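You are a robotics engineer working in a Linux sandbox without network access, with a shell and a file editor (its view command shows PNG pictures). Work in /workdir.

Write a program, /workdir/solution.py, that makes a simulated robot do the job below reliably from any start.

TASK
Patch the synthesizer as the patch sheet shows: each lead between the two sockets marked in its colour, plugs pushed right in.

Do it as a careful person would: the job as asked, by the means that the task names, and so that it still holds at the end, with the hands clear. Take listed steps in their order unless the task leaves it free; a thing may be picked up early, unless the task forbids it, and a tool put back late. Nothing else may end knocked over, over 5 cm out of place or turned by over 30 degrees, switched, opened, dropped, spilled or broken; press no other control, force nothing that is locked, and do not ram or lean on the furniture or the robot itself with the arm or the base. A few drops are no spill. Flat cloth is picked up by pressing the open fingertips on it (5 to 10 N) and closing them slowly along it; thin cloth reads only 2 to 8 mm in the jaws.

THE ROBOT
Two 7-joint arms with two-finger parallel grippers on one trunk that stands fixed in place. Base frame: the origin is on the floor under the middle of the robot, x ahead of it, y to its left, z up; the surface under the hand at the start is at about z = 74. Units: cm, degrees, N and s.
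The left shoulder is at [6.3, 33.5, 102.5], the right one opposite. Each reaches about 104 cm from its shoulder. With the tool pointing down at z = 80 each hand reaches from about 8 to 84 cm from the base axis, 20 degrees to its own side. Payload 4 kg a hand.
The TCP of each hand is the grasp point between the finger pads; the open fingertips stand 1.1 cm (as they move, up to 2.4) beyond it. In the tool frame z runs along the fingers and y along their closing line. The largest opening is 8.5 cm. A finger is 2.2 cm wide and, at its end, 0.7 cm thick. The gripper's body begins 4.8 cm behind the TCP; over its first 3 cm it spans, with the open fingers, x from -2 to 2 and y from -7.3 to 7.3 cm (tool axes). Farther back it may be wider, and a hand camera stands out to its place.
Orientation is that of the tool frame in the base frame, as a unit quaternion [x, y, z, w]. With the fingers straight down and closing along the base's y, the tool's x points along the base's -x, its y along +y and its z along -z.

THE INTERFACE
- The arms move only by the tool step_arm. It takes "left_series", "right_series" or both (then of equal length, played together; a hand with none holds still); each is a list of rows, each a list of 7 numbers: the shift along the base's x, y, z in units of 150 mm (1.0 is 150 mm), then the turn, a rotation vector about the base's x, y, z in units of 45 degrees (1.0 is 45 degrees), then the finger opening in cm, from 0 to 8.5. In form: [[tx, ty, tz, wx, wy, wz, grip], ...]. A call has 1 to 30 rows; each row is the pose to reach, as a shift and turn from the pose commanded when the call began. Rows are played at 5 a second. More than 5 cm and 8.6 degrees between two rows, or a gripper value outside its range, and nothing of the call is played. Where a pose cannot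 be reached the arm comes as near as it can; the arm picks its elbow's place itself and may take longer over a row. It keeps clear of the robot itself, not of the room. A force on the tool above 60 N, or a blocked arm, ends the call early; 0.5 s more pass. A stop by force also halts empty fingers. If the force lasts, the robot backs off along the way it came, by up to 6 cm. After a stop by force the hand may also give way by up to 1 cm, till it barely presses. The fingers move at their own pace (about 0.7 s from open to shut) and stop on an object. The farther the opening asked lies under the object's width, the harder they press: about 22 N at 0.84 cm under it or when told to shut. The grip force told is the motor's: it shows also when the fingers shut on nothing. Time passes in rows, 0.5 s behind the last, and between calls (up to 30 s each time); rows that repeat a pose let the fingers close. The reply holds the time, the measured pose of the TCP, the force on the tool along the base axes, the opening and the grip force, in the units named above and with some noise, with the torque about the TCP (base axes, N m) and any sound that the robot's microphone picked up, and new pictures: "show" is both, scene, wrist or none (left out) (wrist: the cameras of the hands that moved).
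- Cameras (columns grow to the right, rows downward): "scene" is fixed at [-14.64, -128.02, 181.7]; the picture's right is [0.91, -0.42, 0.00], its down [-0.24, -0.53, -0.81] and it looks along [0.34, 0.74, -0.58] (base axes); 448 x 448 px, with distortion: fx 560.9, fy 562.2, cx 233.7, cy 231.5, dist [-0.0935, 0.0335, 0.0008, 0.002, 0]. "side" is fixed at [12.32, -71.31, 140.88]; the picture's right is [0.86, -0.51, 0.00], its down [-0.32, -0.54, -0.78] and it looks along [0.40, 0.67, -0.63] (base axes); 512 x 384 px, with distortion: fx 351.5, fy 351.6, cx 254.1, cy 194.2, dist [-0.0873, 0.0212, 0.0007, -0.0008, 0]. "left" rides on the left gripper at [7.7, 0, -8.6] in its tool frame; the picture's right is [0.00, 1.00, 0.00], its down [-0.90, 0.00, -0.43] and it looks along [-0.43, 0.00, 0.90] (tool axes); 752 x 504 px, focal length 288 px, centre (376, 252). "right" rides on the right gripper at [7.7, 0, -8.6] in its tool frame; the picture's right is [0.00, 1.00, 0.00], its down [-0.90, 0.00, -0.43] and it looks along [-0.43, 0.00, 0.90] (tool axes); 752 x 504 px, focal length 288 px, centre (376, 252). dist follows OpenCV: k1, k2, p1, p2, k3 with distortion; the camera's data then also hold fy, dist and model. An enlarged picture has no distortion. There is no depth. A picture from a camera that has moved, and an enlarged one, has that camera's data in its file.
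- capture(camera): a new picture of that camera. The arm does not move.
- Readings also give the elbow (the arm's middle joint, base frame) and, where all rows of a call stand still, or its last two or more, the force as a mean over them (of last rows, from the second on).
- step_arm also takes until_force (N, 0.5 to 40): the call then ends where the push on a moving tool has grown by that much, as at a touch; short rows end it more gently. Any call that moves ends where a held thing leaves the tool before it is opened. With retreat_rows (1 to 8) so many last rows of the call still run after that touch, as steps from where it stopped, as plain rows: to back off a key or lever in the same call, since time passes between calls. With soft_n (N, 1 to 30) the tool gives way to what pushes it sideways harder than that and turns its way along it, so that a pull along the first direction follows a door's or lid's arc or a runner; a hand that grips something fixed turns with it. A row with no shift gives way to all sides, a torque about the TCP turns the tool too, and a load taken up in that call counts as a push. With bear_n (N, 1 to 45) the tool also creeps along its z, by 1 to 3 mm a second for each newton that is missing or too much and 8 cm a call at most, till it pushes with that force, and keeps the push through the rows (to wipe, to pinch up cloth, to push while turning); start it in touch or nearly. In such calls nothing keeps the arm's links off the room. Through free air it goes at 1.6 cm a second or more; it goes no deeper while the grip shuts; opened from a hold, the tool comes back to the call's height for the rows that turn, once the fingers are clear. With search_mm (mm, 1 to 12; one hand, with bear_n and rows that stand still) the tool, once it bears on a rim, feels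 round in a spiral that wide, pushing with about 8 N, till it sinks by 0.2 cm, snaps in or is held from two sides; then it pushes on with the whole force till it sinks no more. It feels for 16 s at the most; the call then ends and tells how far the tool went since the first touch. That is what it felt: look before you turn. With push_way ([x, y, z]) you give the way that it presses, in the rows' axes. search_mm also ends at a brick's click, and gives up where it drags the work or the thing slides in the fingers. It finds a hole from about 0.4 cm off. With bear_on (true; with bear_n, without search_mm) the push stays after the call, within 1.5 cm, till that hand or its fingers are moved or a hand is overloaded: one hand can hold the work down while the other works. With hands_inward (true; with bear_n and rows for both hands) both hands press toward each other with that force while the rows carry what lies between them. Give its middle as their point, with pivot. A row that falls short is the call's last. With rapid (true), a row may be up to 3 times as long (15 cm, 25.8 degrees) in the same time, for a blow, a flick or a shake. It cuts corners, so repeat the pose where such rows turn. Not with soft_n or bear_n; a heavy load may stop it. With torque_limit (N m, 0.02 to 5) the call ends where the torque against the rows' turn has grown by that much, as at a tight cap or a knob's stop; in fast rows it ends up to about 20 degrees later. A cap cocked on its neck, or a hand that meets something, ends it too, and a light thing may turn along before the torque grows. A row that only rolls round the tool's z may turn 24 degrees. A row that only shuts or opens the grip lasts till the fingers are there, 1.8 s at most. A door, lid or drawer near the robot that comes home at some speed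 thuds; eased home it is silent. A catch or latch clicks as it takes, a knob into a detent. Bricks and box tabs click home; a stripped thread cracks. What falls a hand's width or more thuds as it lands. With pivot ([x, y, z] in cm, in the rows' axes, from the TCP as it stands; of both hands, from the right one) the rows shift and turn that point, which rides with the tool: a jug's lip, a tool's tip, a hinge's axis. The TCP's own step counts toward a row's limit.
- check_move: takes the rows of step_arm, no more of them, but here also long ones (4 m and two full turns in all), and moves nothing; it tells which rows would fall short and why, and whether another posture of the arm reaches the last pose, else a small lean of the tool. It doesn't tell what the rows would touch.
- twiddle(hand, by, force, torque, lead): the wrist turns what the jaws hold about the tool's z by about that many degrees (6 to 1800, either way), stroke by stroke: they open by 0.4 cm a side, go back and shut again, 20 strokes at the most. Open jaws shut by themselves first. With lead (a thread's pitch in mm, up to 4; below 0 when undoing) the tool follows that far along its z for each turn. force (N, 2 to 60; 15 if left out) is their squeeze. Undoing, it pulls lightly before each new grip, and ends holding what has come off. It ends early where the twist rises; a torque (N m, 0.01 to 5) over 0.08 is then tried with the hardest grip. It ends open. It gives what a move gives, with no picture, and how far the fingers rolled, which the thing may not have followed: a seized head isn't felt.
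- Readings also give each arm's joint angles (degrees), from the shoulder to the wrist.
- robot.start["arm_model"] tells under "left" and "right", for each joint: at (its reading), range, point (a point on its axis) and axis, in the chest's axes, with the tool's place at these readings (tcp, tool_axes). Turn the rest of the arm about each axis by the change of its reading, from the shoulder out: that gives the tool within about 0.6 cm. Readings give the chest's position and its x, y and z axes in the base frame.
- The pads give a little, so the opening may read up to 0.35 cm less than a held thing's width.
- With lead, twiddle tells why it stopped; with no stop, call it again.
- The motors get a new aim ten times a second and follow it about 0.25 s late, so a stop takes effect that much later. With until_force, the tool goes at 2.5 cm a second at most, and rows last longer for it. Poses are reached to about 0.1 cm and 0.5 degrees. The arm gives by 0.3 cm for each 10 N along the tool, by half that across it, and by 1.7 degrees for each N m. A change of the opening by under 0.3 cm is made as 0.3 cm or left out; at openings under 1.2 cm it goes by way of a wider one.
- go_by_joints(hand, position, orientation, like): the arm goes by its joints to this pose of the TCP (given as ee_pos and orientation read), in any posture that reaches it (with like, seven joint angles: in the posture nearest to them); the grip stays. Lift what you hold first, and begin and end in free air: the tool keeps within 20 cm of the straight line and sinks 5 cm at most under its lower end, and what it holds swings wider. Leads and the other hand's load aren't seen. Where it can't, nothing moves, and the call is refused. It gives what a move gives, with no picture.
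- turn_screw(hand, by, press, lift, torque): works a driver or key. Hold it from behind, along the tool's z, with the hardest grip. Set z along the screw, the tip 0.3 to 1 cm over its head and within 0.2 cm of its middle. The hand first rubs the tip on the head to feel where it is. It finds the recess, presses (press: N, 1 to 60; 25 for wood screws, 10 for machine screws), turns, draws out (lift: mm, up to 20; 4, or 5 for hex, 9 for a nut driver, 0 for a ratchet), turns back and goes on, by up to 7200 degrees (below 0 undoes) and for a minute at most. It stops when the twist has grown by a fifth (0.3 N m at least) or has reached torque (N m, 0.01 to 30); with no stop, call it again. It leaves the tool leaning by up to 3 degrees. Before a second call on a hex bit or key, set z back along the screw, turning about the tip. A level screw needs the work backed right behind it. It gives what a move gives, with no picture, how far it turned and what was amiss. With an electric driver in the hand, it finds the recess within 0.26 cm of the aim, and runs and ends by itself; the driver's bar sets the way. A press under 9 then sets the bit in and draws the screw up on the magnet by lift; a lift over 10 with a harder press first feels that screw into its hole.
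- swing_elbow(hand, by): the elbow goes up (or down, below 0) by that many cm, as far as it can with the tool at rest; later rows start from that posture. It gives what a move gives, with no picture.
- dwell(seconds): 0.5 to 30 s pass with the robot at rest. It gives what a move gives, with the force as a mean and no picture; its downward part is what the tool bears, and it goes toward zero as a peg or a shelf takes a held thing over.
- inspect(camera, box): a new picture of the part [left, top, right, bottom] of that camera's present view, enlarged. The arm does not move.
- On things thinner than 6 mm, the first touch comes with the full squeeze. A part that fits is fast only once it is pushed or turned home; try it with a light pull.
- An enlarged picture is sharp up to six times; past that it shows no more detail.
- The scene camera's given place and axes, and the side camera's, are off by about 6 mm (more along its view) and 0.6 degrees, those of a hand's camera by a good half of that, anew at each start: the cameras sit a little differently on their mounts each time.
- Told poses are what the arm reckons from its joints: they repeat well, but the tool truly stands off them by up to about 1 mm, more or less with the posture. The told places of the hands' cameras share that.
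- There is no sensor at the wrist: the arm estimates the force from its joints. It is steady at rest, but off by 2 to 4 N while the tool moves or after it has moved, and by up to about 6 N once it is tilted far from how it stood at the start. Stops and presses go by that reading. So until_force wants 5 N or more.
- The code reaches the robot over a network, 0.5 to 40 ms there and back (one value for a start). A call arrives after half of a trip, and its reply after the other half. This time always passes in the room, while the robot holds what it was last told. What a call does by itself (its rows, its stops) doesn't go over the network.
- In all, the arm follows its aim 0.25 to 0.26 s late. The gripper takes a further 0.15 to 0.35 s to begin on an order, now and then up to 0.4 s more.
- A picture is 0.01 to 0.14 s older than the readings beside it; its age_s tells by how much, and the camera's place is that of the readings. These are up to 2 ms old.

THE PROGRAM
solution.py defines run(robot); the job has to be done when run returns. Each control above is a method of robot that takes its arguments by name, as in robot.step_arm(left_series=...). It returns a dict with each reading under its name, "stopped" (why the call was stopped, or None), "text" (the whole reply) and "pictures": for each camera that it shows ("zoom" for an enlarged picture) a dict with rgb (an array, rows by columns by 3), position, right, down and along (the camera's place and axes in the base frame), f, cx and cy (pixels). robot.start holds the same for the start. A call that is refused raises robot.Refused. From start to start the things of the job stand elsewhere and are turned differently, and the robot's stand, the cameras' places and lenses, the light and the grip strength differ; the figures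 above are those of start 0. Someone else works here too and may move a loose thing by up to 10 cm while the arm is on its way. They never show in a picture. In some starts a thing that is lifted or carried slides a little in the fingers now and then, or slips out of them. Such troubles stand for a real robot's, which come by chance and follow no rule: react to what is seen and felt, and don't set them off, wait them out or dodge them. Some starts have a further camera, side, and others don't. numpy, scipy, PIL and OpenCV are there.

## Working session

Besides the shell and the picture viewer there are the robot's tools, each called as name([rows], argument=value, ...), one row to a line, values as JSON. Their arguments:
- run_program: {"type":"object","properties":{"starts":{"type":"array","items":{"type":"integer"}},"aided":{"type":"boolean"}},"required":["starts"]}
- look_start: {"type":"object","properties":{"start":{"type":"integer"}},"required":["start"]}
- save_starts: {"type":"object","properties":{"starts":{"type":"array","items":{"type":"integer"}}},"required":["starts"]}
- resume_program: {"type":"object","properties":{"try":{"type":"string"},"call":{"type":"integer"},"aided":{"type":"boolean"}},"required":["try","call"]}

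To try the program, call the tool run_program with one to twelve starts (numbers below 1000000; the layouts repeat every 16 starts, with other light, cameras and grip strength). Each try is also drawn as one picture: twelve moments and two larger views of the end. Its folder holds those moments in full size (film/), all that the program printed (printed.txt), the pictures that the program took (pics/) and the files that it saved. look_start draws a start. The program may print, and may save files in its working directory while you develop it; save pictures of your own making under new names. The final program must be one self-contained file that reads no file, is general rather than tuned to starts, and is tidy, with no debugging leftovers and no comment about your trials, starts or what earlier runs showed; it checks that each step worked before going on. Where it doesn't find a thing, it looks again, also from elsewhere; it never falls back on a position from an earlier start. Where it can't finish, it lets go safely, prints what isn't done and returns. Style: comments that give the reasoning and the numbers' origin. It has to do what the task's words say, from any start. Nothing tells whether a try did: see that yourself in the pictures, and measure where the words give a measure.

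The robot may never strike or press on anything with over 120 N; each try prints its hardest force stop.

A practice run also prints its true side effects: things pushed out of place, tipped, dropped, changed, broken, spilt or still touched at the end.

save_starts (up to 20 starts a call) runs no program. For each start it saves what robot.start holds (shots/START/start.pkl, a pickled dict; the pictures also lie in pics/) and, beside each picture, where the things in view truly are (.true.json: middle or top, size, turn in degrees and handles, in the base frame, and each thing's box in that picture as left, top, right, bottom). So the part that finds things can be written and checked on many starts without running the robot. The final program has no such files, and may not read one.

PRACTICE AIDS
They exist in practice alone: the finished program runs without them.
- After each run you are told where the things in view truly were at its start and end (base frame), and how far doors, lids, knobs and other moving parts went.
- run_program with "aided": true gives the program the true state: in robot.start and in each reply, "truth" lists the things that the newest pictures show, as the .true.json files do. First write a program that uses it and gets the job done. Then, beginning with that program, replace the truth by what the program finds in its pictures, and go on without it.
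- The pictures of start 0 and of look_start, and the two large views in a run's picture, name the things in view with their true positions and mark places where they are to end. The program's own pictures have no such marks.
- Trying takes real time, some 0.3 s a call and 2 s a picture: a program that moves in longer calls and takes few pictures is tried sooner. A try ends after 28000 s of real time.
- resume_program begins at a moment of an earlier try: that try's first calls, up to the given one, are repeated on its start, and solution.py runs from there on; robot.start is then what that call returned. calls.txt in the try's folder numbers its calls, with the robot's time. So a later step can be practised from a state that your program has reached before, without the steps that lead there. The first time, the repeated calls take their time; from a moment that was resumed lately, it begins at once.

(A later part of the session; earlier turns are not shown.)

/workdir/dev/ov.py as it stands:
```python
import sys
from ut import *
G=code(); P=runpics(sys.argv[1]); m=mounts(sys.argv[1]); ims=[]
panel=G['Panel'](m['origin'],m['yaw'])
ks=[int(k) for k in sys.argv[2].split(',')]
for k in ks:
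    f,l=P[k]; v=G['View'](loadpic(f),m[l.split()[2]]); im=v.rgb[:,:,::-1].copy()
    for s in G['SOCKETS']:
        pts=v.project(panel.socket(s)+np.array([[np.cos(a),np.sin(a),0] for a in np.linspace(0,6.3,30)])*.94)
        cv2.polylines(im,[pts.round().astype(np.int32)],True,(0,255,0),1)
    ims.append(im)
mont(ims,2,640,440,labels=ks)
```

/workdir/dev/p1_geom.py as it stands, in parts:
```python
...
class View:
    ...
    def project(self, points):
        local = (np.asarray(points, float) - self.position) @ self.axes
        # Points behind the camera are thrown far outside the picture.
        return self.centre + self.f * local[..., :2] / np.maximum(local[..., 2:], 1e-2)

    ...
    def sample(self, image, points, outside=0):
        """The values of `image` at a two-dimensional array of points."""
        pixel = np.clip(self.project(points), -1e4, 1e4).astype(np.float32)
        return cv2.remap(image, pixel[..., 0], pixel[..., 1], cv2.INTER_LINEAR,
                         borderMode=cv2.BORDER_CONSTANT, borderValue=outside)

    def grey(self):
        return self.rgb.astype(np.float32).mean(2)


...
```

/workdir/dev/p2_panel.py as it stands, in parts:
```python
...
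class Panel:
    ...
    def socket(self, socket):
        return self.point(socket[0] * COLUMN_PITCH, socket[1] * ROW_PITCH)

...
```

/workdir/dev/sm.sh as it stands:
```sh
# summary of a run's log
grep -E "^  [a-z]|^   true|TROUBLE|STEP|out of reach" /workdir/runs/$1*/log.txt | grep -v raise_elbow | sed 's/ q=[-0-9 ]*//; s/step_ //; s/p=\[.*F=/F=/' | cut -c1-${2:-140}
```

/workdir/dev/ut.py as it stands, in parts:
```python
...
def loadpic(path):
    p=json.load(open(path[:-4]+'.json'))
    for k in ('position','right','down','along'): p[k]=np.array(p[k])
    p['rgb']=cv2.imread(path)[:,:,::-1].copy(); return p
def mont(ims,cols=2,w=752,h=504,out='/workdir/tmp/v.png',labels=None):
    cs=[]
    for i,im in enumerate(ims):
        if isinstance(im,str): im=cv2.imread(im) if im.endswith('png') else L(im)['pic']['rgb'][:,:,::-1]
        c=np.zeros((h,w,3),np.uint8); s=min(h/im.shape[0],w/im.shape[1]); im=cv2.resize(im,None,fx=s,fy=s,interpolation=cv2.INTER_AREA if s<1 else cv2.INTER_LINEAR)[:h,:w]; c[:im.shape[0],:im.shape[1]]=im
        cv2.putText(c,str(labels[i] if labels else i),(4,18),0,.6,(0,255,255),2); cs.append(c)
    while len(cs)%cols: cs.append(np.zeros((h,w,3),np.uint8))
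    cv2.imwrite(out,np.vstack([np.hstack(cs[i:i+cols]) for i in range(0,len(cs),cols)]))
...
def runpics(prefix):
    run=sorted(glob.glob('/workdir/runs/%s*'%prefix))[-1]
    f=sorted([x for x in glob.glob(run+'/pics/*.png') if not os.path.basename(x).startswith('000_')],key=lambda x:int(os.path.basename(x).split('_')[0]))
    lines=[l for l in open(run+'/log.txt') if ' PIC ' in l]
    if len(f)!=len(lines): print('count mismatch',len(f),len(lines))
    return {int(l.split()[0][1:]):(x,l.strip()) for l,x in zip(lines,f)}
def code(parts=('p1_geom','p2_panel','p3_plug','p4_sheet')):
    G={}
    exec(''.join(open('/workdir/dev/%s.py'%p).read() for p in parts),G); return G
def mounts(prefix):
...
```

```bash
cd /workdir/dev; grep -n -A75 "STEP red plug_first" /workdir/runs/013_start3/log.txt | cut -c1-200 | sed 's/ q=[-0-9 ]*//'
```

```text
338:STEP red plug_first
339-#251 t=570 step_ l plug_first>carry p=[ 44.38  20.04 106.22] y=170 l=-5 F=[0.4, -2.1, 0.7] w=1.41
340-#252 PIC left plug_first>check_panel>look
341-  rings 7
342-#253 PIC left plug_first>check_grip>look_closely
343-  front 3.1200000000000023
344-   true [45.2, 19.9, 103.5] 170.0 24 err [-0.1  -0.04 -0.  ] est tilt 24.5 bearing -10
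345-#254 t=578 step_ l plug_first p=[44.93 19.87 88.52] y=160 l=20 F=[1.2, -0.4, 2.2] w=1.41
346-#255 PIC left plug_first>insert>look_closely
347-  ring None [0. 0. 0.]
348-   true [44.6, 20.0, 85.7] 160.0 0 err [-0.12 -0.03  0.16] est tilt 0.2 bearing -109
349-#256 t=579 step_ l insert>feel_tip p=[46.41 19.37 86.7 ] y=160 l=20 F=[0.1, -2.1, 1.2] w=1.41
350-#257 t=582 step_ l feel_tip>shift p=[46.39 19.37 85.72] y=160 l=20 F=[0.6, -0.8, 1.4] w=1.41stopped in row 12 (left hand): force
351-  touch [-0.17  0.06 -0.2 ] [1.71 0.07 6.14]
352-#258 t=582 step_ l feel_tip>shift p=[46.44 19.3  86.46] y=160 l=20 F=[-0.6, -1.3, 1.4] w=1.41
353-#259 t=584 step_ l plug_first>insert p=[45.   19.97 86.32] y=160 l=20 F=[0.8, -2.3, -0.2] w=1.41
354-#260 t=587 step_ l insert>shift p=[44.91 19.92 84.61] y=160 l=20 F=[0.4, -1.9, 1.7] w=1.41stopped in row 15 (left hand): force
355-  depth 1.1075568677080838
356-#261 t=590 step_ l push_home>shift p=[44.98 19.84 82.67] y=160 l=20 F=[-3.5, -3.1, 10.5] w=1.41
357-#262 t=592 step_ l push_home>shift p=[45.05 19.84 81.9 ] y=160 l=19 F=[1.0, -3.2, 3.2] w=1.41heard: snap | stopped in row 7 (left hand): force
358-  pushed 3.821537957859533
359-#263 t=594 step_ l insert>let_go>set_grip>rest p=[44.93 20.05 81.84] y=160 l=20 F=[0.4, -2.2, 1.1] w=2.55
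360-#264 t=596 step_ l withdraw>shift p=[46.14 19.56 85.6 ] y=160 l=20 F=[0.4, -1.1, -1.1] w=2.55
361-#265 t=604 step_ l insert>withdraw p=[ 47.79  18.96 103.18] y=160 l=0 F=[1.0, -2.4, 0.8] w=2.55
362-STEP red hand_over_second
363-#266 t=604 step_ r hand_over_second p=[40.36  5.   94.17] y=90 l=45 F=[1.4, -0.3, -1.0] w=0.59
364-#267 t=608 step_ l sight_given>travel p=[ 45.2   12.37 105.7 ] y=90 l=-22 F=[1.5, -0.1, 1.0] w=4.05
365-#268 PIC left hand_over_second>take_over>sight_given>look_closely
366-#269 t=610 step_ l sight_given>travel p=[ 35.16  12.26 105.66] y=90 l=-22 F=[2.0, -0.4, 0.3] w=4.05
367-#270 PIC left hand_over_second>take_over>sight_given>look_closely
368-  handing [-0.3   0.03  0.01] 3.4445739541843285 0.9499105545617174
369-   true [40.3, 7.4, 95.0] -8.0 43 err [-0.11  0.07  0.03] est tilt 42.9 bearing -90
370-#271 t=612 step_ l hand_over_second>take_over p=[ 40.23  12.17 104.66] y=90 l=-23 F=[0.7, -1.5, 1.0] w=4.05
371-#272 t=613 step_ l hand_over_second>take_over p=[ 40.18  10.11 100.03] y=90 l=-23 F=[1.4, -0.9, 1.4] w=4.05
372-#273 t=615 step_ l hand_over_second>take_over p=[40.11  9.11 97.36] y=90 l=-23 F=[2.4, -2.2, 0.0] w=4.05
373-#274 t=617 step_ l hand_over_second>take_over>set_grip>rest p=[40.22  9.04 97.36] y=90 l=-23 F=[2.1, -2.0, 0.6] w=1.36
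374-#275 t=619 step_ r take_over>let_go>set_grip>rest p=[40.33  5.   94.17] y=90 l=45 F=[3.5, -0.4, -0.1] w=2.49
375-#276 t=620 step_ r take_over>shift p=[40.41  0.   99.11] y=90 l=45 F=[0.8, 1.6, -0.2] w=2.49
376-#277 t=623 step_ r hand_over_second>park_right p=[ 42.16 -17.98 107.98] y=90 l=-0 F=[0.6, -0.3, -0.7] w=2.49
377-STEP red plug_second
378-#278 t=627 step_ l plug_second p=[35.63 24.17 97.86] y=169 l=-11 F=[0.6, -1.9, 1.4] w=1.36
379-#279 t=630 step_ l plug_second p=[31.77 37.2  97.76] y=-121 l=1 F=[7.7, -11.9, -14.0] w=1.36
380-#280 PIC left plug_second>check_panel>look
381-  rings 0
382-TROUBLE red the synthesizer has been moved
383-#281 t=632 step_ l back_off>rest p=[31.76 37.2  97.79] y=-120 l=1 F=[7.1, -12.7, -13.4] w=1.36
384-#282 t=633 step_ r back_off>rest p=[ 42.15 -18.01 107.96] y=90 l=-0 F=[0.5, -0.4, -0.5] w=2.49
385-STEP red plug_second
386-#283 t=635 step_ l plug_second p=[30.9  39.05 98.07] y=-150 l=0 F=[5.5, -12.1, -15.7] w=1.36
387-#284 PIC left plug_second>check_panel>look
388-  rings 0
389-TROUBLE red the synthesizer has been moved
390-#285 t=636 step_ l back_off>rest p=[30.91 39.06 98.08] y=-150 l=0 F=[5.9, -11.3, -15.3] w=1.36
391-#286 t=638 step_ r back_off>rest p=[ 42.15 -18.   107.96] y=90 l=-0 F=[0.3, -0.2, -0.2] w=2.49
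392-#287 t=641 step_ l start_afresh>let_go>set_grip>rest p=[30.94 38.76 97.64] y=-150 l=1 F=[2.1, -3.5, -3.3] w=2.49
393-#288 t=642 step_ l start_afresh>back_off>rest p=[30.94 38.76 97.64] y=-150 l=1 F=[2.0, -3.5, -3.1] w=2.49
394-#289 t=644 step_ r start_afresh>back_off>rest p=[ 42.13 -18.   107.97] y=90 l=-0 F=[0.0, 0.3, 0.1] w=2.49
395-STEP red unplug
396-#290 t=645 step_ r unplug>park_right p=[ 40.54 -15.5  108.04] y=90 l=0 F=[1.0, -1.2, 0.2] w=2.49
397-#291 t=647 step_ l unplug>travel p=[ 42.16  22.75 104.25] y=160 l=-1 F=[0.4, -0.4, 0.5] w=2.97
398-TROUBLE red the left hand fell short of [ 42.2  22.1 103.2 159.9   0. ]
399-#292 t=649 step_ l back_off>rest p=[ 42.15  22.75 104.27] y=160 l=-1 F=[0.5, -0.4, 0.7] w=2.97
400-#293 t=650 step_ r back_off>rest p=[ 40.47 -15.47 108.  ] y=90 l=-0 F=[0.9, -0.9, 0.6] w=2.49
401-STEP red unplug
402-#294 t=651 step_ r unplug>park_right p=[ 40.56 -15.51 108.01] y=90 l=-0 F=[1.3, -0.3, 0.6] w=2.49
403-#295 t=652 step_ l unplug>travel p=[ 42.21  22.04 103.12] y=160 l=0 F=[0.6, -0.8, 1.1] w=2.97
404-#296 PIC left unplug>check_panel>look
405-  rings 6
406-#297 t=658 step_ l unplug p=[44.77 21.12 89.21] y=160 l=20 F=[0.9, -0.5, 1.2] w=2.97
407-#298 t=662 step_ l unplug p=[42.54 21.94 82.61] y=160 l=20 F=[0.3, -0.6, 0.9] w=2.97
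408-#299 t=664 step_ l unplug>set_grip>rest p=[42.55 21.97 82.62] y=160 l=20 F=[0.6, 0.0, 0.5] w=1.41
409-#300 t=667 step_ l unplug>shift p=[42.55 21.98 85.24] y=160 l=20 F=[0.3, -0.8, 0.2] w=1.41heard: pop
410-#301 t=670 step_ l unplug>shift p=[42.56 21.95 86.85] y=160 l=20 F=[1.2, -2.3, -1.0] w=1.41
411-STEP red catch
412-#302 t=672 step_ r catch>travel p=[ 37.51 -15.63 105.95] y=90 l=45 F=[1.7, 0.1, -0.2] w=4.0
413-#303 t=687 step_ l catch>lift p=[ 42.48  21.97 122.55] y=159 l=-10 F=[2.1, -0.9, -1.7] w=1.41
```

```bash
cd /workdir/dev; python3 ov.py 013_start3 252,255,280,284,296,270
```

```text
(no output)
```

View /workdir/tmp/v.png

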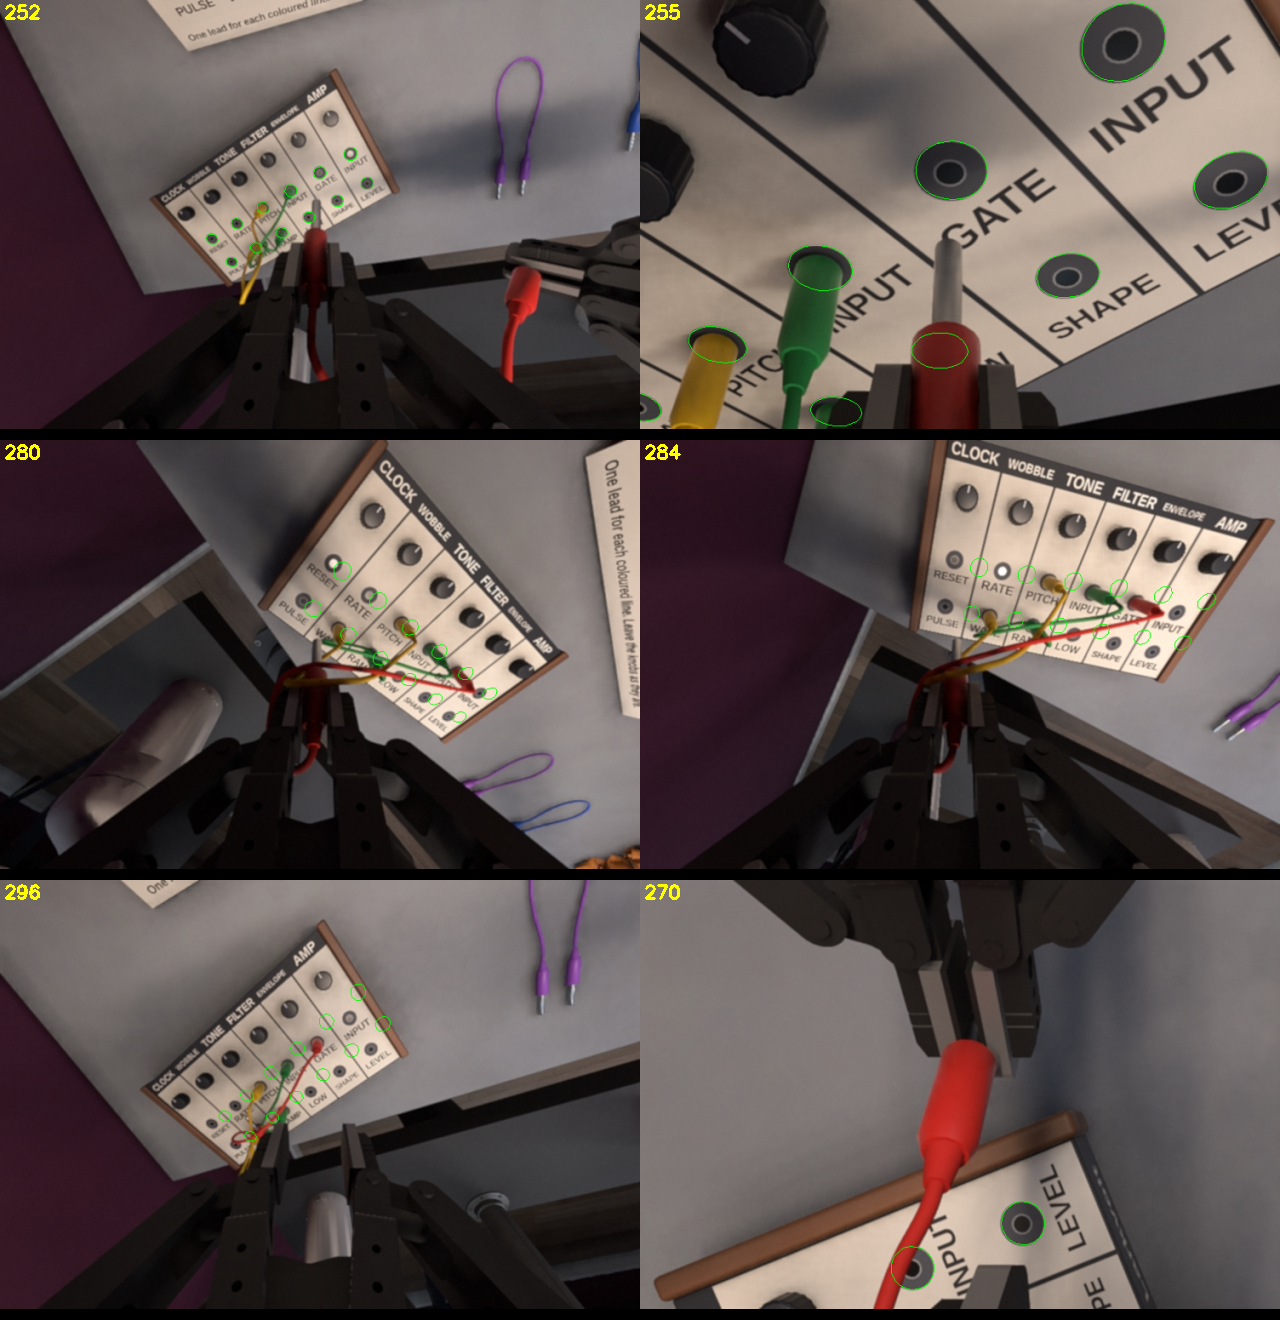

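```bash
cd /workdir/dev; grep -n -A40 "STEP blue plug_second" /workdir/runs/013_start6/log.txt | cut -c1-220 | sed 's/ q=[-0-9 ]*//'; grep -E "STEP|TROUBLE|depth|search|pushed|ring " /workdir/runs/013_start6/log.txt | cut -c1-100 | tr '\n' ';'
```

```text
507:STEP blue plug_second
508-#368 t=816 step_ l plug_second p=[ 37.27  19.06 101.14] y=50 l=0 F=[-2.2, -1.0, -0.1] w=1.41stops so far: 1, the hardest at 64 N
509-#369 PIC left plug_second>check_panel>look
510-  rings 3
511-#370 PIC left plug_second>check_grip>look_closely
512-  front 2.880000000000002
513-   true [36.9, 18.6, 98.4] -58.0 20 err [-0.02  0.08  0.02] est tilt 20.1 bearing -129
514-#371 t=822 step_ l plug_second p=[36.98 18.61 88.7 ] y=50 l=20 F=[-0.8, 1.3, -1.2] w=1.41stops so far: 1, the hardest at 64 N
515-#372 PIC left plug_second>insert>look_closely
516-  ring [389.04 193.47] [-0.09  0.15  0.  ]
517-   true [37.2, 18.9, 85.9] -60.0 1 err [-0.    0.07 -0.06] est tilt 0.4 bearing -117
518-#373 t=823 step_ l insert>feel_tip p=[35.86 17.51 86.89] y=50 l=21 F=[-1.4, -1.1, 0.5] w=1.41stops so far: 1, the hardest at 64 N
519-#374 t=826 step_ l feel_tip>shift p=[35.84 17.48 85.7 ] y=50 l=20 F=[-1.6, 0.6, 0.0] w=1.41stops so far: 1, the hardest at 64 N | stopped in row 12 (left hand): force
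520-  touch [-0. -0.  0.] [1.87 0.07 6.3 ]
521-#375 t=826 step_ l feel_tip>shift p=[35.82 17.52 86.46] y=50 l=20 F=[-1.4, -0.8, -0.8] w=1.41stops so far: 1, the hardest at 64 N
522-#376 t=828 step_ l plug_second>insert p=[36.93 18.74 86.31] y=50 l=20 F=[-1.2, -0.3, -0.2] w=1.41stops so far: 1, the hardest at 64 N
523-#377 t=831 step_ l insert>shift p=[37.   18.78 84.42] y=50 l=20 F=[-1.6, 1.0, -4.0] w=1.41stops so far: 1, the hardest at 64 N | stopped in row 16 (left hand): force
524-  depth 1.280464961825004
525-#378 t=834 step_ l push_home>shift p=[37.01 18.78 82.7 ] y=50 l=21 F=[-2.6, -0.1, 17.0] w=1.41heard: snap | stops so far: 1, the hardest at 64 N
526-#379 t=836 step_ l push_home>shift p=[36.99 18.77 82.12] y=50 l=21 F=[-1.2, -0.3, 2.9] w=1.41stops so far: 1, the hardest at 64 N | stopped in row 5 (left hand): force
527-  pushed 3.579249812152696
528-#380 t=838 step_ l insert>let_go>set_grip>rest p=[36.94 18.82 82.07] y=50 l=21 F=[-1.9, -0.1, 0.2] w=2.53stops so far: 1, the hardest at 64 N
529-#381 t=840 step_ l withdraw>shift p=[36.02 17.69 85.89] y=50 l=21 F=[-1.4, -0.6, -0.6] w=2.53stops so far: 1, the hardest at 64 N
530-#382 t=843 step_ l insert>withdraw p=[35.74 17.35 90.06] y=50 l=15 F=[-1.2, -0.8, -5.0] w=2.53stops so far: 1, the hardest at 64 N | stopped in row 4 (left hand): force
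531-#383 t=844 step_ l insert>withdraw p=[35.75 17.4  86.  ] y=50 l=15 F=[-1.6, -1.0, 0.3] w=2.53stops so far: 1, the hardest at 64 N
532-#384 t=846 step_ l insert>withdraw p=[34.81 17.85 90.02] y=50 l=11 F=[-1.7, 1.5, -4.8] w=2.53stops so far: 1, the hardest at 64 N | stopped in row 4 (left hand): force
533-#385 t=848 step_ l insert>withdraw p=[37.96 15.22 85.95] y=50 l=11 F=[-1.6, -0.6, -1.7] w=2.53stops so far: 1, the hardest at 64 N
534-#386 t=850 step_ l insert>withdraw p=[38.   15.07 89.14] y=50 l=9 F=[-1.2, -0.1, -4.3] w=2.53stops so far: 1, the hardest at 64 N | stopped in row 3 (left hand): force
535-#387 t=851 step_ l insert>withdraw p=[34.99 17.67 85.97] y=50 l=9 F=[0.2, -1.6, 0.5] w=2.53stops so far: 1, the hardest at 64 N
536-TROUBLE blue the left hand is caught in a loop
537-#388 t=852 step_ l back_off>rest p=[35.   17.66 85.99] y=50 l=9 F=[0.2, -1.5, 0.5] w=2.53stops so far: 1, the hardest at 64 N
538-#389 t=854 step_ r back_off>rest p=[ 43.49 -23.11 108.05] y=90 l=0 F=[1.1, 1.8, -1.0] w=2.49stops so far: 1, the hardest at 64 N
539-#390 t=856 step_ l withdraw>shift p=[34.48 17.23 89.89] y=50 l=9 F=[0.6, 0.5, -3.3] w=2.53stops so far: 1, the hardest at 64 N
540-#391 t=857 step_ l back_off>withdraw p=[34.52 17.26 90.14] y=50 l=8 F=[-1.4, -0.8, -5.1] w=2.53stops so far: 1, the hardest at 64 N | stopped in row 2 (left hand): force
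541-#392 t=858 step_ l back_off>withdraw p=[34.49 17.19 89.99] y=50 l=9 F=[-2.8, 1.7, -3.3] w=2.53stops so far: 1, the hardest at 64 N
542-#393 t=859 step_ l back_off>withdraw p=[34.36 17.34 90.14] y=50 l=8 F=[1.4, 2.3, -5.2] w=2.53stops so far: 1, the hardest at 64 N | stopped in row 2 (left hand): force
543-#394 t=860 step_ l back_off>withdraw p=[37.38 14.81 89.81] y=50 l=8 F=[-3.1, 1.8, -7.4] w=2.49stops so far: 1, the hardest at 64 N
544-#395 t=861 step_ l back_off>withdraw p=[37.19 14.9  89.92] y=50 l=7 F=[-3.7, 2.8, -6.4] w=2.49stops so far: 1, the hardest at 64 N | stopped in row 2 (left hand): force
545-#396 t=862 step_ l back_off>withdraw p=[34.17 17.42 90.02] y=50 l=8 F=[-0.2, -2.8, -2.0] w=2.53stops so far: 1, the hardest at 64 N
STEP yellow pick;   true [32.6, -8.0, 74.7] 90.0 90 err [ 0.08  0.01 -0.04] est tilt 89.7 bearing -180;STEP yellow hand_over_first;   true [43.5, -8.3, 114.2] 90.0 45 err [-0.1  -0.02 -0.02] est tilt 45.3 bearing -90;STEP yellow catch;   true [41.6, -5.2, 87.8] -19.0 2 err [-0.07 -0.03  0.07] est tilt 2.6 bearing -69;STEP yellow plug_first;   true [43.6, 23.6, 103.5] -178.0 24 err [-0.05 -0.05 -0.09] est tilt 24.3 bearing -8;  ring [385.36 188.97] [ 0.   -0.07  0.  ];   true [43.0, 23.8, 85.7] -169.0 1 err [-0.02 -0.08  0.12] est tilt 0.4 bearing 72;  depth 1.0126712160607383;  pushed 1.43267121606074;  pushed 3.484847152722594;STEP yellow hand_over_second;   true [39.0, 11.3, 94.9] -13.0 46 err [-0.15  0.03 -0.04] est tilt 46.6 bearing -90;STEP yellow plug_second;   true [38.0, 29.1, 98.4] -57.0 20 err [-0.08  0.11 -0.01] est tilt 20.2 bearing -129;  ring [388.22 194.19] [-0.05  0.11  0.  ];   true [38.3, 29.4, 85.8] -59.0 0 err [-0.07  0.11 -0.  ] est tilt 0.1 bearing 60;  depth 1.1099480401381356;  pushed 3.770384307939409;STEP green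 pick;   true [38.5, -4.1, 74.7] -93.0 90 err [ 0.12 -0.01 -0.07] est tilt 89.3 bearing 177;STEP green hand_over_first;   true [43.5, -8.4, 114.3] 86.0 45 err [-0.05  0.05 -0.12] est tilt 45.2 bearing -90;STEP green catch;   true [41.7, -5.4, 88.2] -20.0 2 err [-0.09 -0.1  -0.01] est tilt 2.3 bearing -24;STEP green plug_first;   true [43.3, 18.4, 103.6] 166.0 25 err [-0.09  0.01 -0.06] est tilt 24.4 bearing -10;  ring [384.45 190.65] [-0.02 -0.05  0.  ];   true [42.5, 18.4, 85.8] 157.0 1 err [-0.06  0.02  0.07] est tilt 0.5 bearing -93;  depth 1.3024103539459162;  pushed 1.9289065026185597;  pushed 3.702088855879481;STEP green hand_over_second;   true [38.4, 6.2, 94.8] -14.0 44 err [-0.07 -0.   -0.06] est tilt 43.8 bearing -90;STEP green plug_second;   true [37.4, 23.9, 98.5] -58.0 20 err [-0.02  0.06 -0.01] est tilt 19.8 bearing -130;  ring [388.51 194.99] [-0.05  0.12  0.  ];   true [37.7, 24.1, 85.8] -59.0 1 err [-0.03  0.15 -0.04] est tilt 0.5 bearing -112;  depth 1.0879487630849525;  pushed 3.0383453859274283;STEP red pick;   true [26.9, -30.9, 74.7] -80.0 90 err [ 0.13  0.12 -0.14] est tilt 89.4 bearing -170;STEP red hand_over_first;   true [43.5, -8.6, 114.4] 89.0 32 err [-0.1   0.07  0.1 ] est tilt 32.3 bearing -90;   true [43.5, -8.6, 114.4] 89.0 32 err [-0.11  0.86  1.17] est tilt 71.4 bearing -91;   true [43.5, -8.6, 114.4] 89.0 32 err [ 0.06 -0.13 -0.1 ] est tilt 10.6 bearing -170;TROUBLE red the plug was not seen in the right hand;STEP red hand_over_first;   true [43.5, -8.5, 114.4] 89.0 32 err [-0.15  0.03 -0.04] est tilt 32.4 bearing -90;STEP red catch;   true [42.1, -5.6, 88.5] -21.0 2 err [-0.14  0.01  0.01] est tilt 1.8 bearing 3;STEP red plug_first;   true [42.5, 13.1, 103.4] 169.0 15 err [-0.07 -0.01 -0.13] est tilt 15.3 bearing -10;  ring [383.49 200.08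] [-0.11 -0.01  0.  ];   true [41.9, 13.2, 85.8] 139.0 1 err [-0.03 -0.04  0.11] est tilt 0.6 bearing -113;  depth 1.7562671592915393;  pushed 2.987037926759527;STEP red hand_over_second;   true [38.0, 0.8, 94.9] -16.0 44 err [-0.18  0.01 -0.05] est tilt 44.4 bearing -89;STEP red plug_second;   true [39.2, 35.4, 95.7] 129.0 20 err [-0.01 -0.06 -0.09] est tilt 20.2 bearing 60;  ring [388.84 186.6 ] [ 0.1  -0.01  0.  ];   true [38.8, 34.9, 85.7] 128.0 0 err [ 0.   -0.06  0.07] est tilt 0.2 bearing -173;  depth 0.2767872408247882;  searched 1.8029836206476944 [-0.02 -0.1  -1.8 ];  pushed 3.000531950157878;STEP blue pick;   true [40.0, -33.9, 74.7] 88.0 90 err [ 0.16  0.08 -0.03] est tilt 89.3 bearing 178;STEP blue hand_over_first;   true [43.6, -8.3, 114.2] 94.0 45 err [-0.17  0.02 -0.05] est tilt 45.2 bearing -90;STEP blue catch;   true [41.5, -5.7, 88.0] -19.0 2 err [-0.1   0.03  0.02] est tilt 2.4 bearing -59;STEP blue plug_first;   true [42.0, 7.8, 103.4] -177.0 24 err [0.09 0.01 0.11] est tilt 25.0 bearing -11;  ring [385.79 188.99] [-0.05 -0.06  0.  ];   true [41.3, 8.0, 85.5] 152.0 1 err [ 0.09 -0.1   0.3 ] est tilt 0.3 bearing -57;  depth 1.0686348147492453;  pushed 1.7027425601469162;  pushed 3.8484924729983305;STEP blue hand_over_second;   true [37.4, -4.4, 94.9] -13.0 47 err [-0.12  0.01  0.04] est tilt 46.4 bearing -90;STEP blue plug_second;   true [36.9, 18.6, 98.4] -58.0 20 err [-0.02  0.08  0.02] est tilt 20.1 bearing -129;  ring [389.04 193.47] [-0.09  0.15  0.  ];   true [37.2, 18.9, 85.9] -60.0 1 err [-0.    0.07 -0.06] est tilt 0.4 bearing -117;  depth 1.280464961825004;  pushed 3.579249812152696;TROUBLE blue the left hand is caught in a loop;
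```

View /workdir/runs/013_start6/film.png

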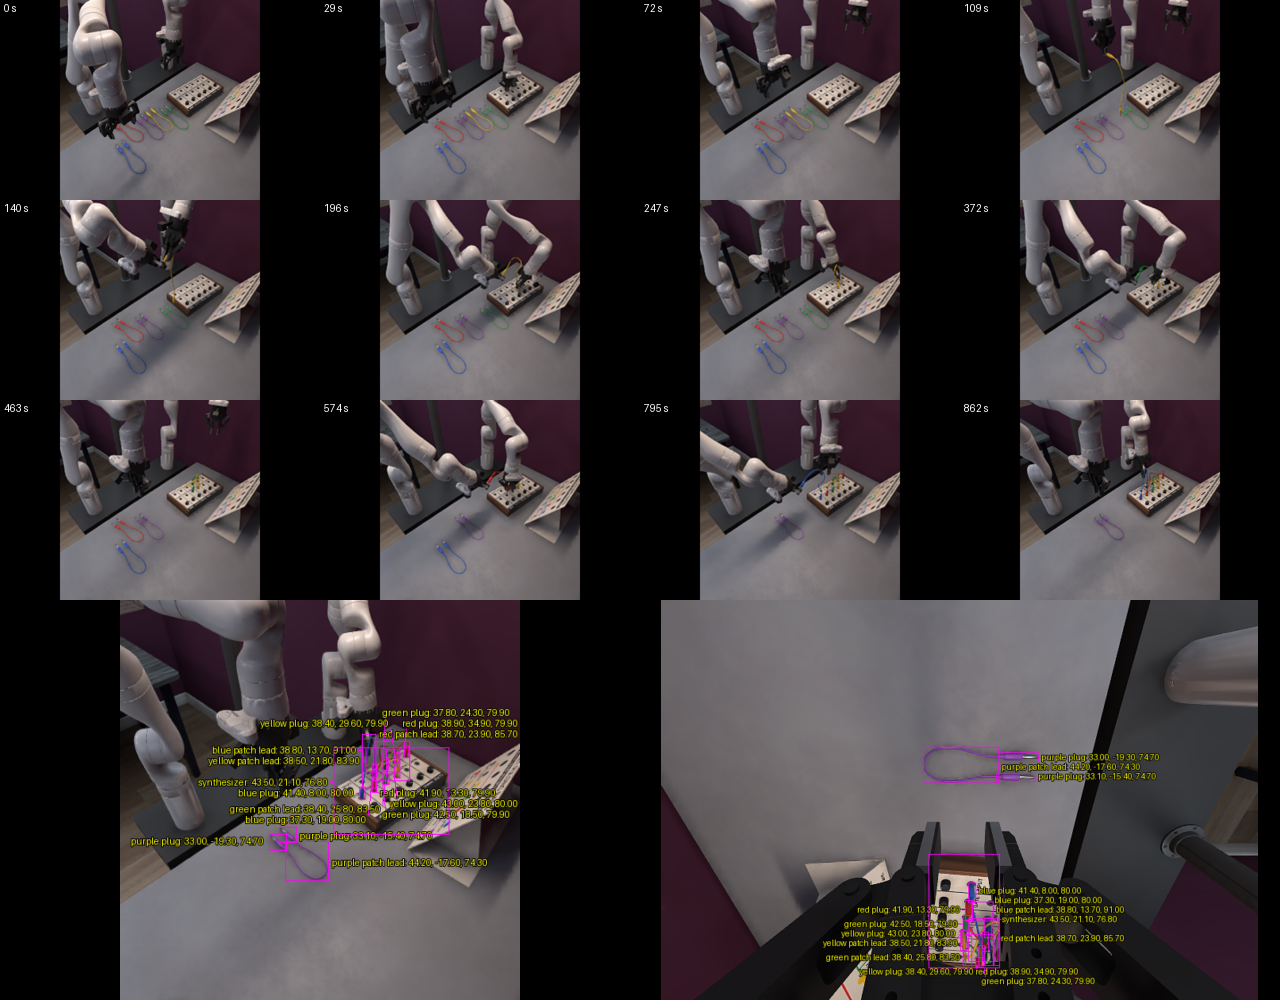

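```bash
cd /workdir/dev; ls /workdir/runs/013_start6/film; grep -n "64 N" /workdir/runs/013_start6/log.txt | head -2 | cut -c1-260; python3 - <<'EOF'
from ut import *
P=runpics('013_start6')
f=sorted(glob.glob('/workdir/runs/013_start6/film/*'))
im=cv2.imread(f[-1]); print(im.shape,f[-1])
mont([P[369][0],P[372][0],cv2.resize(im[120:300,200:420],None,fx=3,fy=3,interpolation=cv2.INTER_CUBIC),P[370][0]],2,640,480)
EOF
```

```text
00_0s.png
01_29s.png
02_72s.png
03_109s.png
04_140s.png
05_196s.png
06_247s.png
07_372s.png
08_463s.png
09_574s.png
10_795s.png
11_862s.png
240:#178 t=394 step_ l push_home>shift p=[42.97 18.39 81.87] y=160 l=19 F=[-1.8, -1.3, 4.1] w=1.41 q=41 45 33 95 -23 67 20 stops so far: 1, the hardest at 64 N | stopped in row 6 (left hand): the force on the tool passed its limit at 64 N (the readings are fro
242:#179 t=396 step_ l insert>let_go>set_grip>rest p=[42.96 18.39 81.87] y=160 l=19 F=[-0.9, -0.3, 0.1] w=2.53 q=41 45 33 95 -23 67 20 stops so far: 1, the hardest at 64 N
(400, 640, 3) /workdir/runs/013_start6/film/11_862s.png
```

View /workdir/tmp/v.png

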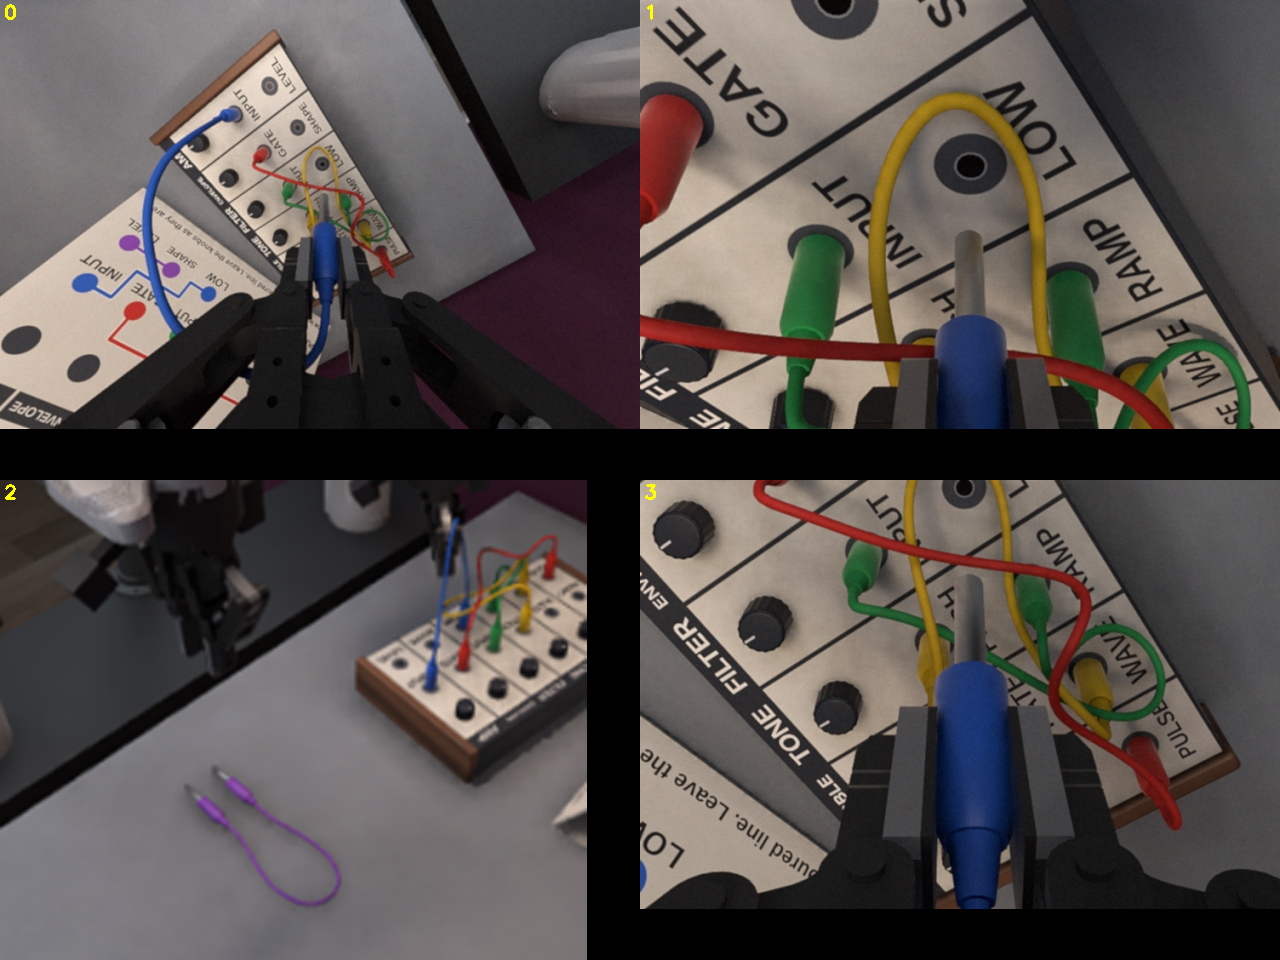

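```bash
cd /workdir/dev; grep -n -B7 "not seen hanging" /workdir/runs/013_start3/log.txt /workdir/runs/013_start1/log.txt | grep -E "PIC|hanging|true" | cut -c15-170; python3 - <<'EOF'
from ut import *
A=runpics('013_start3'); B=runpics('013_start1'); C=runpics('013_start8')
a=[k for k in A if 'catch' in A[k][1] and k>300]; b=[k for k in B if 'catch' in B[k][1]][2:6]
print(a,b)
mont([A[k][0] for k in a]+[B[k][0] for k in b]+[C[k][0] for k in (212,214,199,201)],4,320,246,labels=a+b+[212,214,199,201])
EOF
```

```text
013_start3/log.txt-417-#307 PIC right catch>look_closely
013_start3/log.txt-419-#309 PIC right catch>look_closely
013_start3/log.txt-420-  hanging [-1.16 -3.42 -1.8 ] 0.0
013_start3/log.txt:421:TROUBLE red the free plug was not seen hanging
013_start3/log.txt-431-#318 PIC right catch>look_closely
013_start3/log.txt-433-#320 PIC right catch>look_closely
013_start3/log.txt-434-  hanging [ 1.61 -1.55 -2.6 ] 0.01986783621720521
013_start3/log.txt:435:TROUBLE red the free plug was not seen hanging
013_start1/log.txt-203-#153 PIC right catch>look_closely
013_start1/log.txt-205-#155 PIC right catch>look_closely
013_start1/log.txt-206-  hanging [1.09 3.59 0.84] 0.0
013_start1/log.txt:207:TROUBLE green the free plug was not seen hanging
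[307, 309, 318, 320] [153, 155, 164, 166]
```

View /workdir/tmp/v.png

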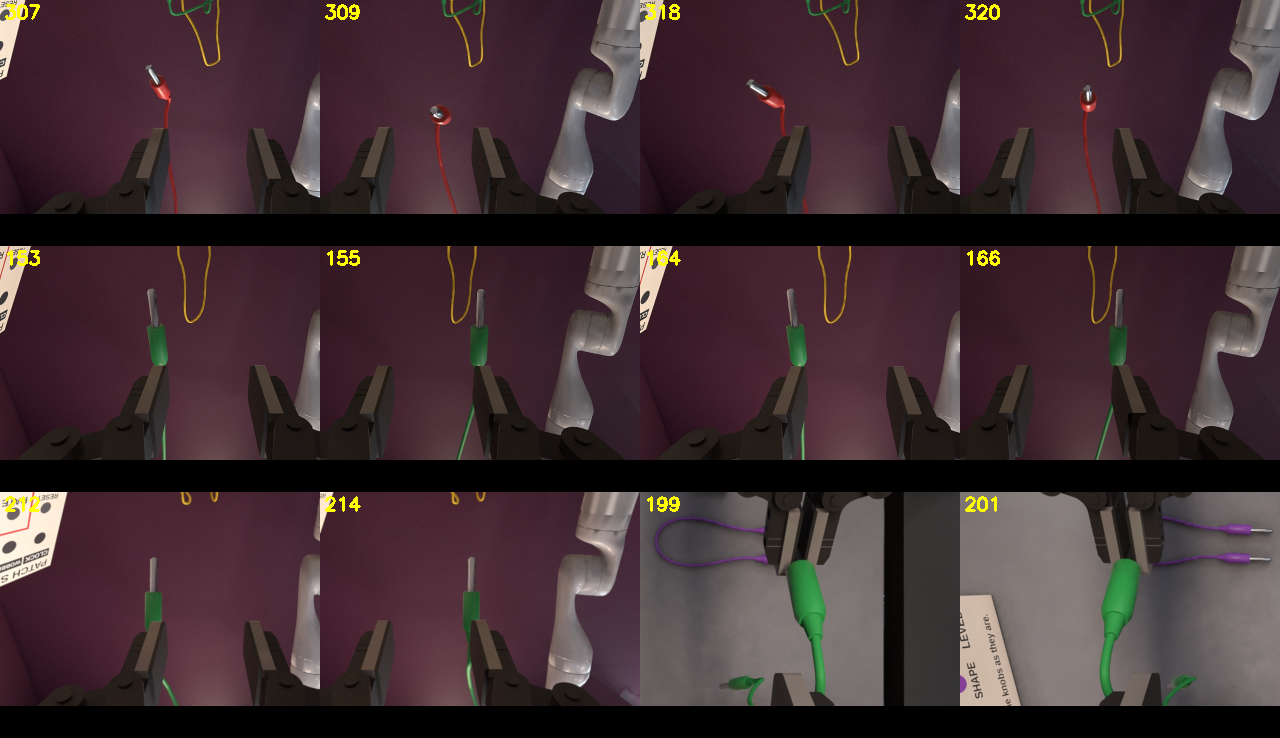

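```bash
cd /workdir/dev; for r in 013_start1 012_start0; do grep -E "push_home|  depth|let_go.*insert|insert>let_go" /workdir/runs/$r/log.txt | sed 's/ q=[-0-9 ]*//; s/step_ l //; s/ t=[0-9]*//; s/p=\[ *[-0-9.]* *[-0-9.]* */z=/; s/y=[-0-9]* //' | cut -c1-130 | head -44; echo; done
```

```text
  depth 1.1286235782089307
#85 push_home>shift z=82.64] l=20 F=[-1.5, 2.0, 11.4] w=1.4heard: snap
#86 push_home>shift z=81.86] l=20 F=[3.2, 1.1, -1.9] w=1.4stopped in row 7 (left hand): force
#87 insert>let_go>set_grip>rest z=81.86] l=20 F=[1.9, -0.1, -2.0] w=2.44
  depth 1.7028000526958067
#112 push_home>shift z=82.71] l=20 F=[-2.4, -2.1, 0.5] w=1.4heard: snap | stopped in row 12 (left hand): force
#113 insert>let_go>set_grip>rest z=82.7 ] l=20 F=[-2.0, -2.1, 0.3] w=2.56
  depth 0.16211089527908484
#182 push_home>shift z=82.62] l=20 F=[0.2, -2.3, 0.4] w=1.4heard: snap | stopped in row 12 (left hand): force
#183 insert>let_go>set_grip>rest z=82.62] l=20 F=[0.4, -2.3, -0.1] w=2.44
  depth 0.9870832707410244
#208 push_home>shift z=82.56] l=20 F=[-2.6, 0.5, 12.5] w=1.36heard: snap
#209 push_home>shift z=81.85] l=20 F=[-2.5, -1.9, 2.5] w=1.36stopped in row 6 (left hand): force
#210 insert>let_go>set_grip>rest z=81.85] l=20 F=[-0.9, -2.4, -0.1] w=2.48
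  depth 0.018309197089877216
#264 push_home>shift z=82.59] l=21 F=[-0.9, -2.4, 0.2] w=1.36heard: snap | stopped in row 12 (left hand): force
#265 insert>let_go>set_grip>rest z=82.59] l=21 F=[-0.7, -2.5, -0.9] w=2.48
  depth 0.1456979535631291
#292 push_home>shift z=82.67] l=20 F=[-3.1, -1.4, 2.3] w=1.36heard: snap | stopped in row 12 (left hand): force
#293 insert>let_go>set_grip>rest z=82.67] l=20 F=[-3.0, -1.2, -0.9] w=2.48
  depth 0.09908473047754285
#346 push_home>shift z=82.62] l=21 F=[0.8, -0.2, 1.8] w=1.36heard: snap | stopped in row 12 (left hand): force
#347 insert>let_go>set_grip>rest z=82.63] l=21 F=[1.5, -0.7, 0.9] w=2.48
  depth 0.9987467733851645
#372 push_home>shift z=82.62] l=20 F=[-4.6, 1.4, 15.4] w=1.4heard: snap
#373 push_home>shift z=81.88] l=20 F=[-3.1, 1.0, 4.5] w=1.4stopped in row 6 (left hand): force
#374 insert>let_go>set_grip>rest z=81.82] l=20 F=[-1.6, -1.7, 0.9] w=2.44
  depth 0.197764115476474
#428 push_home>shift z=83.35] l=20 F=[0.6, -0.7, -9.3] w=1.4stopped in row 10 (left hand): force
#429 insert>push_home>set_grip>rest z=83.35] l=20 F=[0.9, -0.3, -1.3] w=2.48
#430 insert>push_home z=84.41] l=20 F=[0.2, -1.6, -0.4] w=2.48
#431 insert>push_home>set_grip>rest z=84.39] l=20 F=[1.1, -0.9, 0.7] w=1.4
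#432 push_home>shift z=83.08] l=20 F=[-2.1, 2.3, 24.8] w=1.4heard: snap
#433 push_home>shift z=81.86] l=19 F=[0.2, 0.0, 0.6] w=1.4stopped in row 6 (left hand): force
#434 insert>let_go>set_grip>rest z=81.82] l=19 F=[0.3, -0.8, -1.0] w=2.48
  depth 0.17845055864873416
#460 push_home>shift z=82.7 ] l=20 F=[0.2, -1.4, 2.2] w=1.4heard: snap | stopped in row 12 (left hand): force
#461 insert>let_go>set_grip>rest z=82.71] l=20 F=[0.3, -1.7, 1.9] w=2.44

  depth 0.14085540800638796
#86 push_home>shift z=82.69] l=19 F=[0.0, 2.2, -0.5] w=1.39heard: snap | stopped in row 12 (left hand): force
#87 insert>let_go>set_grip>rest z=82.69] l=19 F=[0.2, 1.8, -1.1] w=2.48
  depth 1.018578551467911
#113 push_home>shift z=82.54] l=20 F=[-2.8, -1.0, 4.9] w=1.39heard: snap
#114 push_home>shift z=81.82] l=20 F=[-0.3, 1.3, -0.9] w=1.39stopped in row 7 (left hand): force
#115 insert>let_go>set_grip>rest z=81.83] l=20 F=[-0.1, 1.6, -1.6] w=2.48
  depth 0.12870939138421988
#171 push_home>shift z=82.65] l=20 F=[-3.8, 2.9, 24.3] w=1.39heard: snap
#172 push_home>shift z=81.86] l=19 F=[0.9, -0.2, 1.2] w=1.39stopped in row 4 (left hand): force
#173 insert>let_go>set_grip>rest z=81.8 ] l=19 F=[2.9, 0.7, 1.0] w=2.44
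  depth 1.1039703466481114
#198 push_home>shift z=82.63] l=20 F=[-1.0, 3.0, 13.7] w=1.39heard: snap
#199 push_home>shift z=81.86] l=21 F=[-0.7, 1.4, 2.5] w=1.39stopped in row 6 (left hand): force
#200 insert>let_go>set_grip>rest z=81.84] l=21 F=[-0.5, 0.9, -0.2] w=2.48
  depth 1.1482889176295998
#250 push_home>shift z=83.41] l=20 F=[1.1, 1.8, -7.7] w=1.39stopped in row 12 (left hand): force
#251 insert>push_home>set_grip>rest z=83.41] l=20 F=[1.5, 1.9, -1.3] w=2.48
#252 insert>push_home z=84.47] l=20 F=[1.3, 1.4, -1.7] w=2.48
#253 insert>push_home>set_grip>rest z=84.46] l=20 F=[0.4, 0.4, -1.4] w=1.39
#254 push_home>shift z=82.97] l=20 F=[-1.3, 1.4, 18.4] w=1.39heard: snap
#255 push_home>shift z=81.86] l=20 F=[-1.9, 0.5, 2.3] w=1.39stopped in row 9 (left hand): force
#256 insert>let_go>set_grip>rest z=81.8 ] l=20 F=[0.1, -0.3, -0.7] w=2.48
  depth 1.1094208707171163
#282 push_home>shift z=82.77] l=20 F=[-1.8, 0.5, 9.9] w=1.35heard: snap
#283 push_home>shift z=81.84] l=20 F=[2.9, 1.0, -1.5] w=1.35stopped in row 7 (left hand): force
#284 insert>let_go>set_grip>rest z=81.83] l=20 F=[1.8, 2.4, -1.9] w=2.48
  depth 0.10952325028812027
#336 push_home>shift z=82.55] l=21 F=[-1.8, 4.9, 14.2] w=1.39heard: snap
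#337 push_home>shift z=81.84] l=21 F=[1.0, 1.9, 1.0] w=1.39stopped in row 7 (left hand): force
#338 insert>let_go>set_grip>rest z=81.85] l=21 F=[2.0, 0.7, 0.1] w=2.48
  depth 1.3131156056761597
#363 push_home>shift z=82.6 ] l=20 F=[-1.1, 5.0, 15.0] w=1.39heard: snap
#364 push_home>shift z=81.87] l=20 F=[0.9, 2.3, 2.6] w=1.39stopped in row 6 (left hand): force
#365 insert>let_go>set_grip>rest z=81.82] l=20 F=[1.8, 1.3, 0.7] w=2.48
  depth 1.0782703352470833
#418 push_home>shift z=82.69] l=20 F=[-3.9, 4.3, 10.7] w=1.39heard: snap
#419 push_home>shift z=81.87] l=20 F=[-0.9, 2.0, 0.2] w=1.39stopped in row 8 (left hand): force
#420 insert>let_go>set_grip>rest z=81.86] l=20 F=[0.1, 0.7, -0.6] w=2.48
  depth 1.2199999999999989
#445 push_home>shift z=82.64] l=20 F=[-3.3, 6.1, 12.4] w=1.39heard: snap
#446 push_home>shift z=81.87] l=20 F=[-1.3, 2.6, 1.1] w=1.39stopped in row 6 (left hand): force
#447 insert>let_go>set_grip>rest z=81.89] l=20 F=[-0.5, 1.5, 0.3] w=2.48
```

```bash
cd /workdir/dev; cat > t_ring.py <<'EOF'
from ut import *
G=code(); import re
def score(view,guess,reach=.6,inner=.58,outer=1.29):
    scale=25
    steps = np.arange(-round(outer * scale), round(outer * scale) + 1) / scale
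    radius = np.hypot(*np.meshgrid(steps, steps)).astype(np.float32)
    pattern = np.tanh((radius - .94) / 0.1)
    mask = ((radius > inner) & (radius < outer)).astype(np.float32)
    margin = round(reach * scale)
    wide = np.arange(-margin - len(steps) // 2, margin + len(steps) // 2 + 1) / scale
    patch = view.sample(view.grey(), G['lattice'](guess, G['heading'](0), G['heading'](90), wide, wide))
    s = np.nan_to_num(cv2.matchTemplate(patch, pattern, cv2.TM_CCOEFF_NORMED, mask=mask),posinf=0, neginf=0)
    pl,fit=G['peak'](s); return (pl-margin)/scale,fit,patch
ims=[];lab=[]
for run in ('012_start0','013_start1','013_start3','013_start6'):
    P=runpics(run); m=mounts(run); panel=G['Panel'](m['origin'],m['yaw'])
    for k,(f,l) in P.items():
        if 'insert>look' not in l: continue
        v=G['View'](loadpic(f),m['left'])
        s=min(G['SOCKETS'],key=lambda s:np.linalg.norm(v.project(panel.socket(s)+[0,0,2])-np.array(v.rgb.shape[1::-1])/2))
        o,fit,patch=score(v,panel.socket(s)); ims.append(cv2.cvtColor(patch.clip(0,255).astype(np.uint8),cv2.COLOR_GRAY2BGR)); lab.append('%.2f'%fit)
mont(ims,10,120,120,labels=lab)
EOF
python3 t_ring.py
```

```text
(no output)
```

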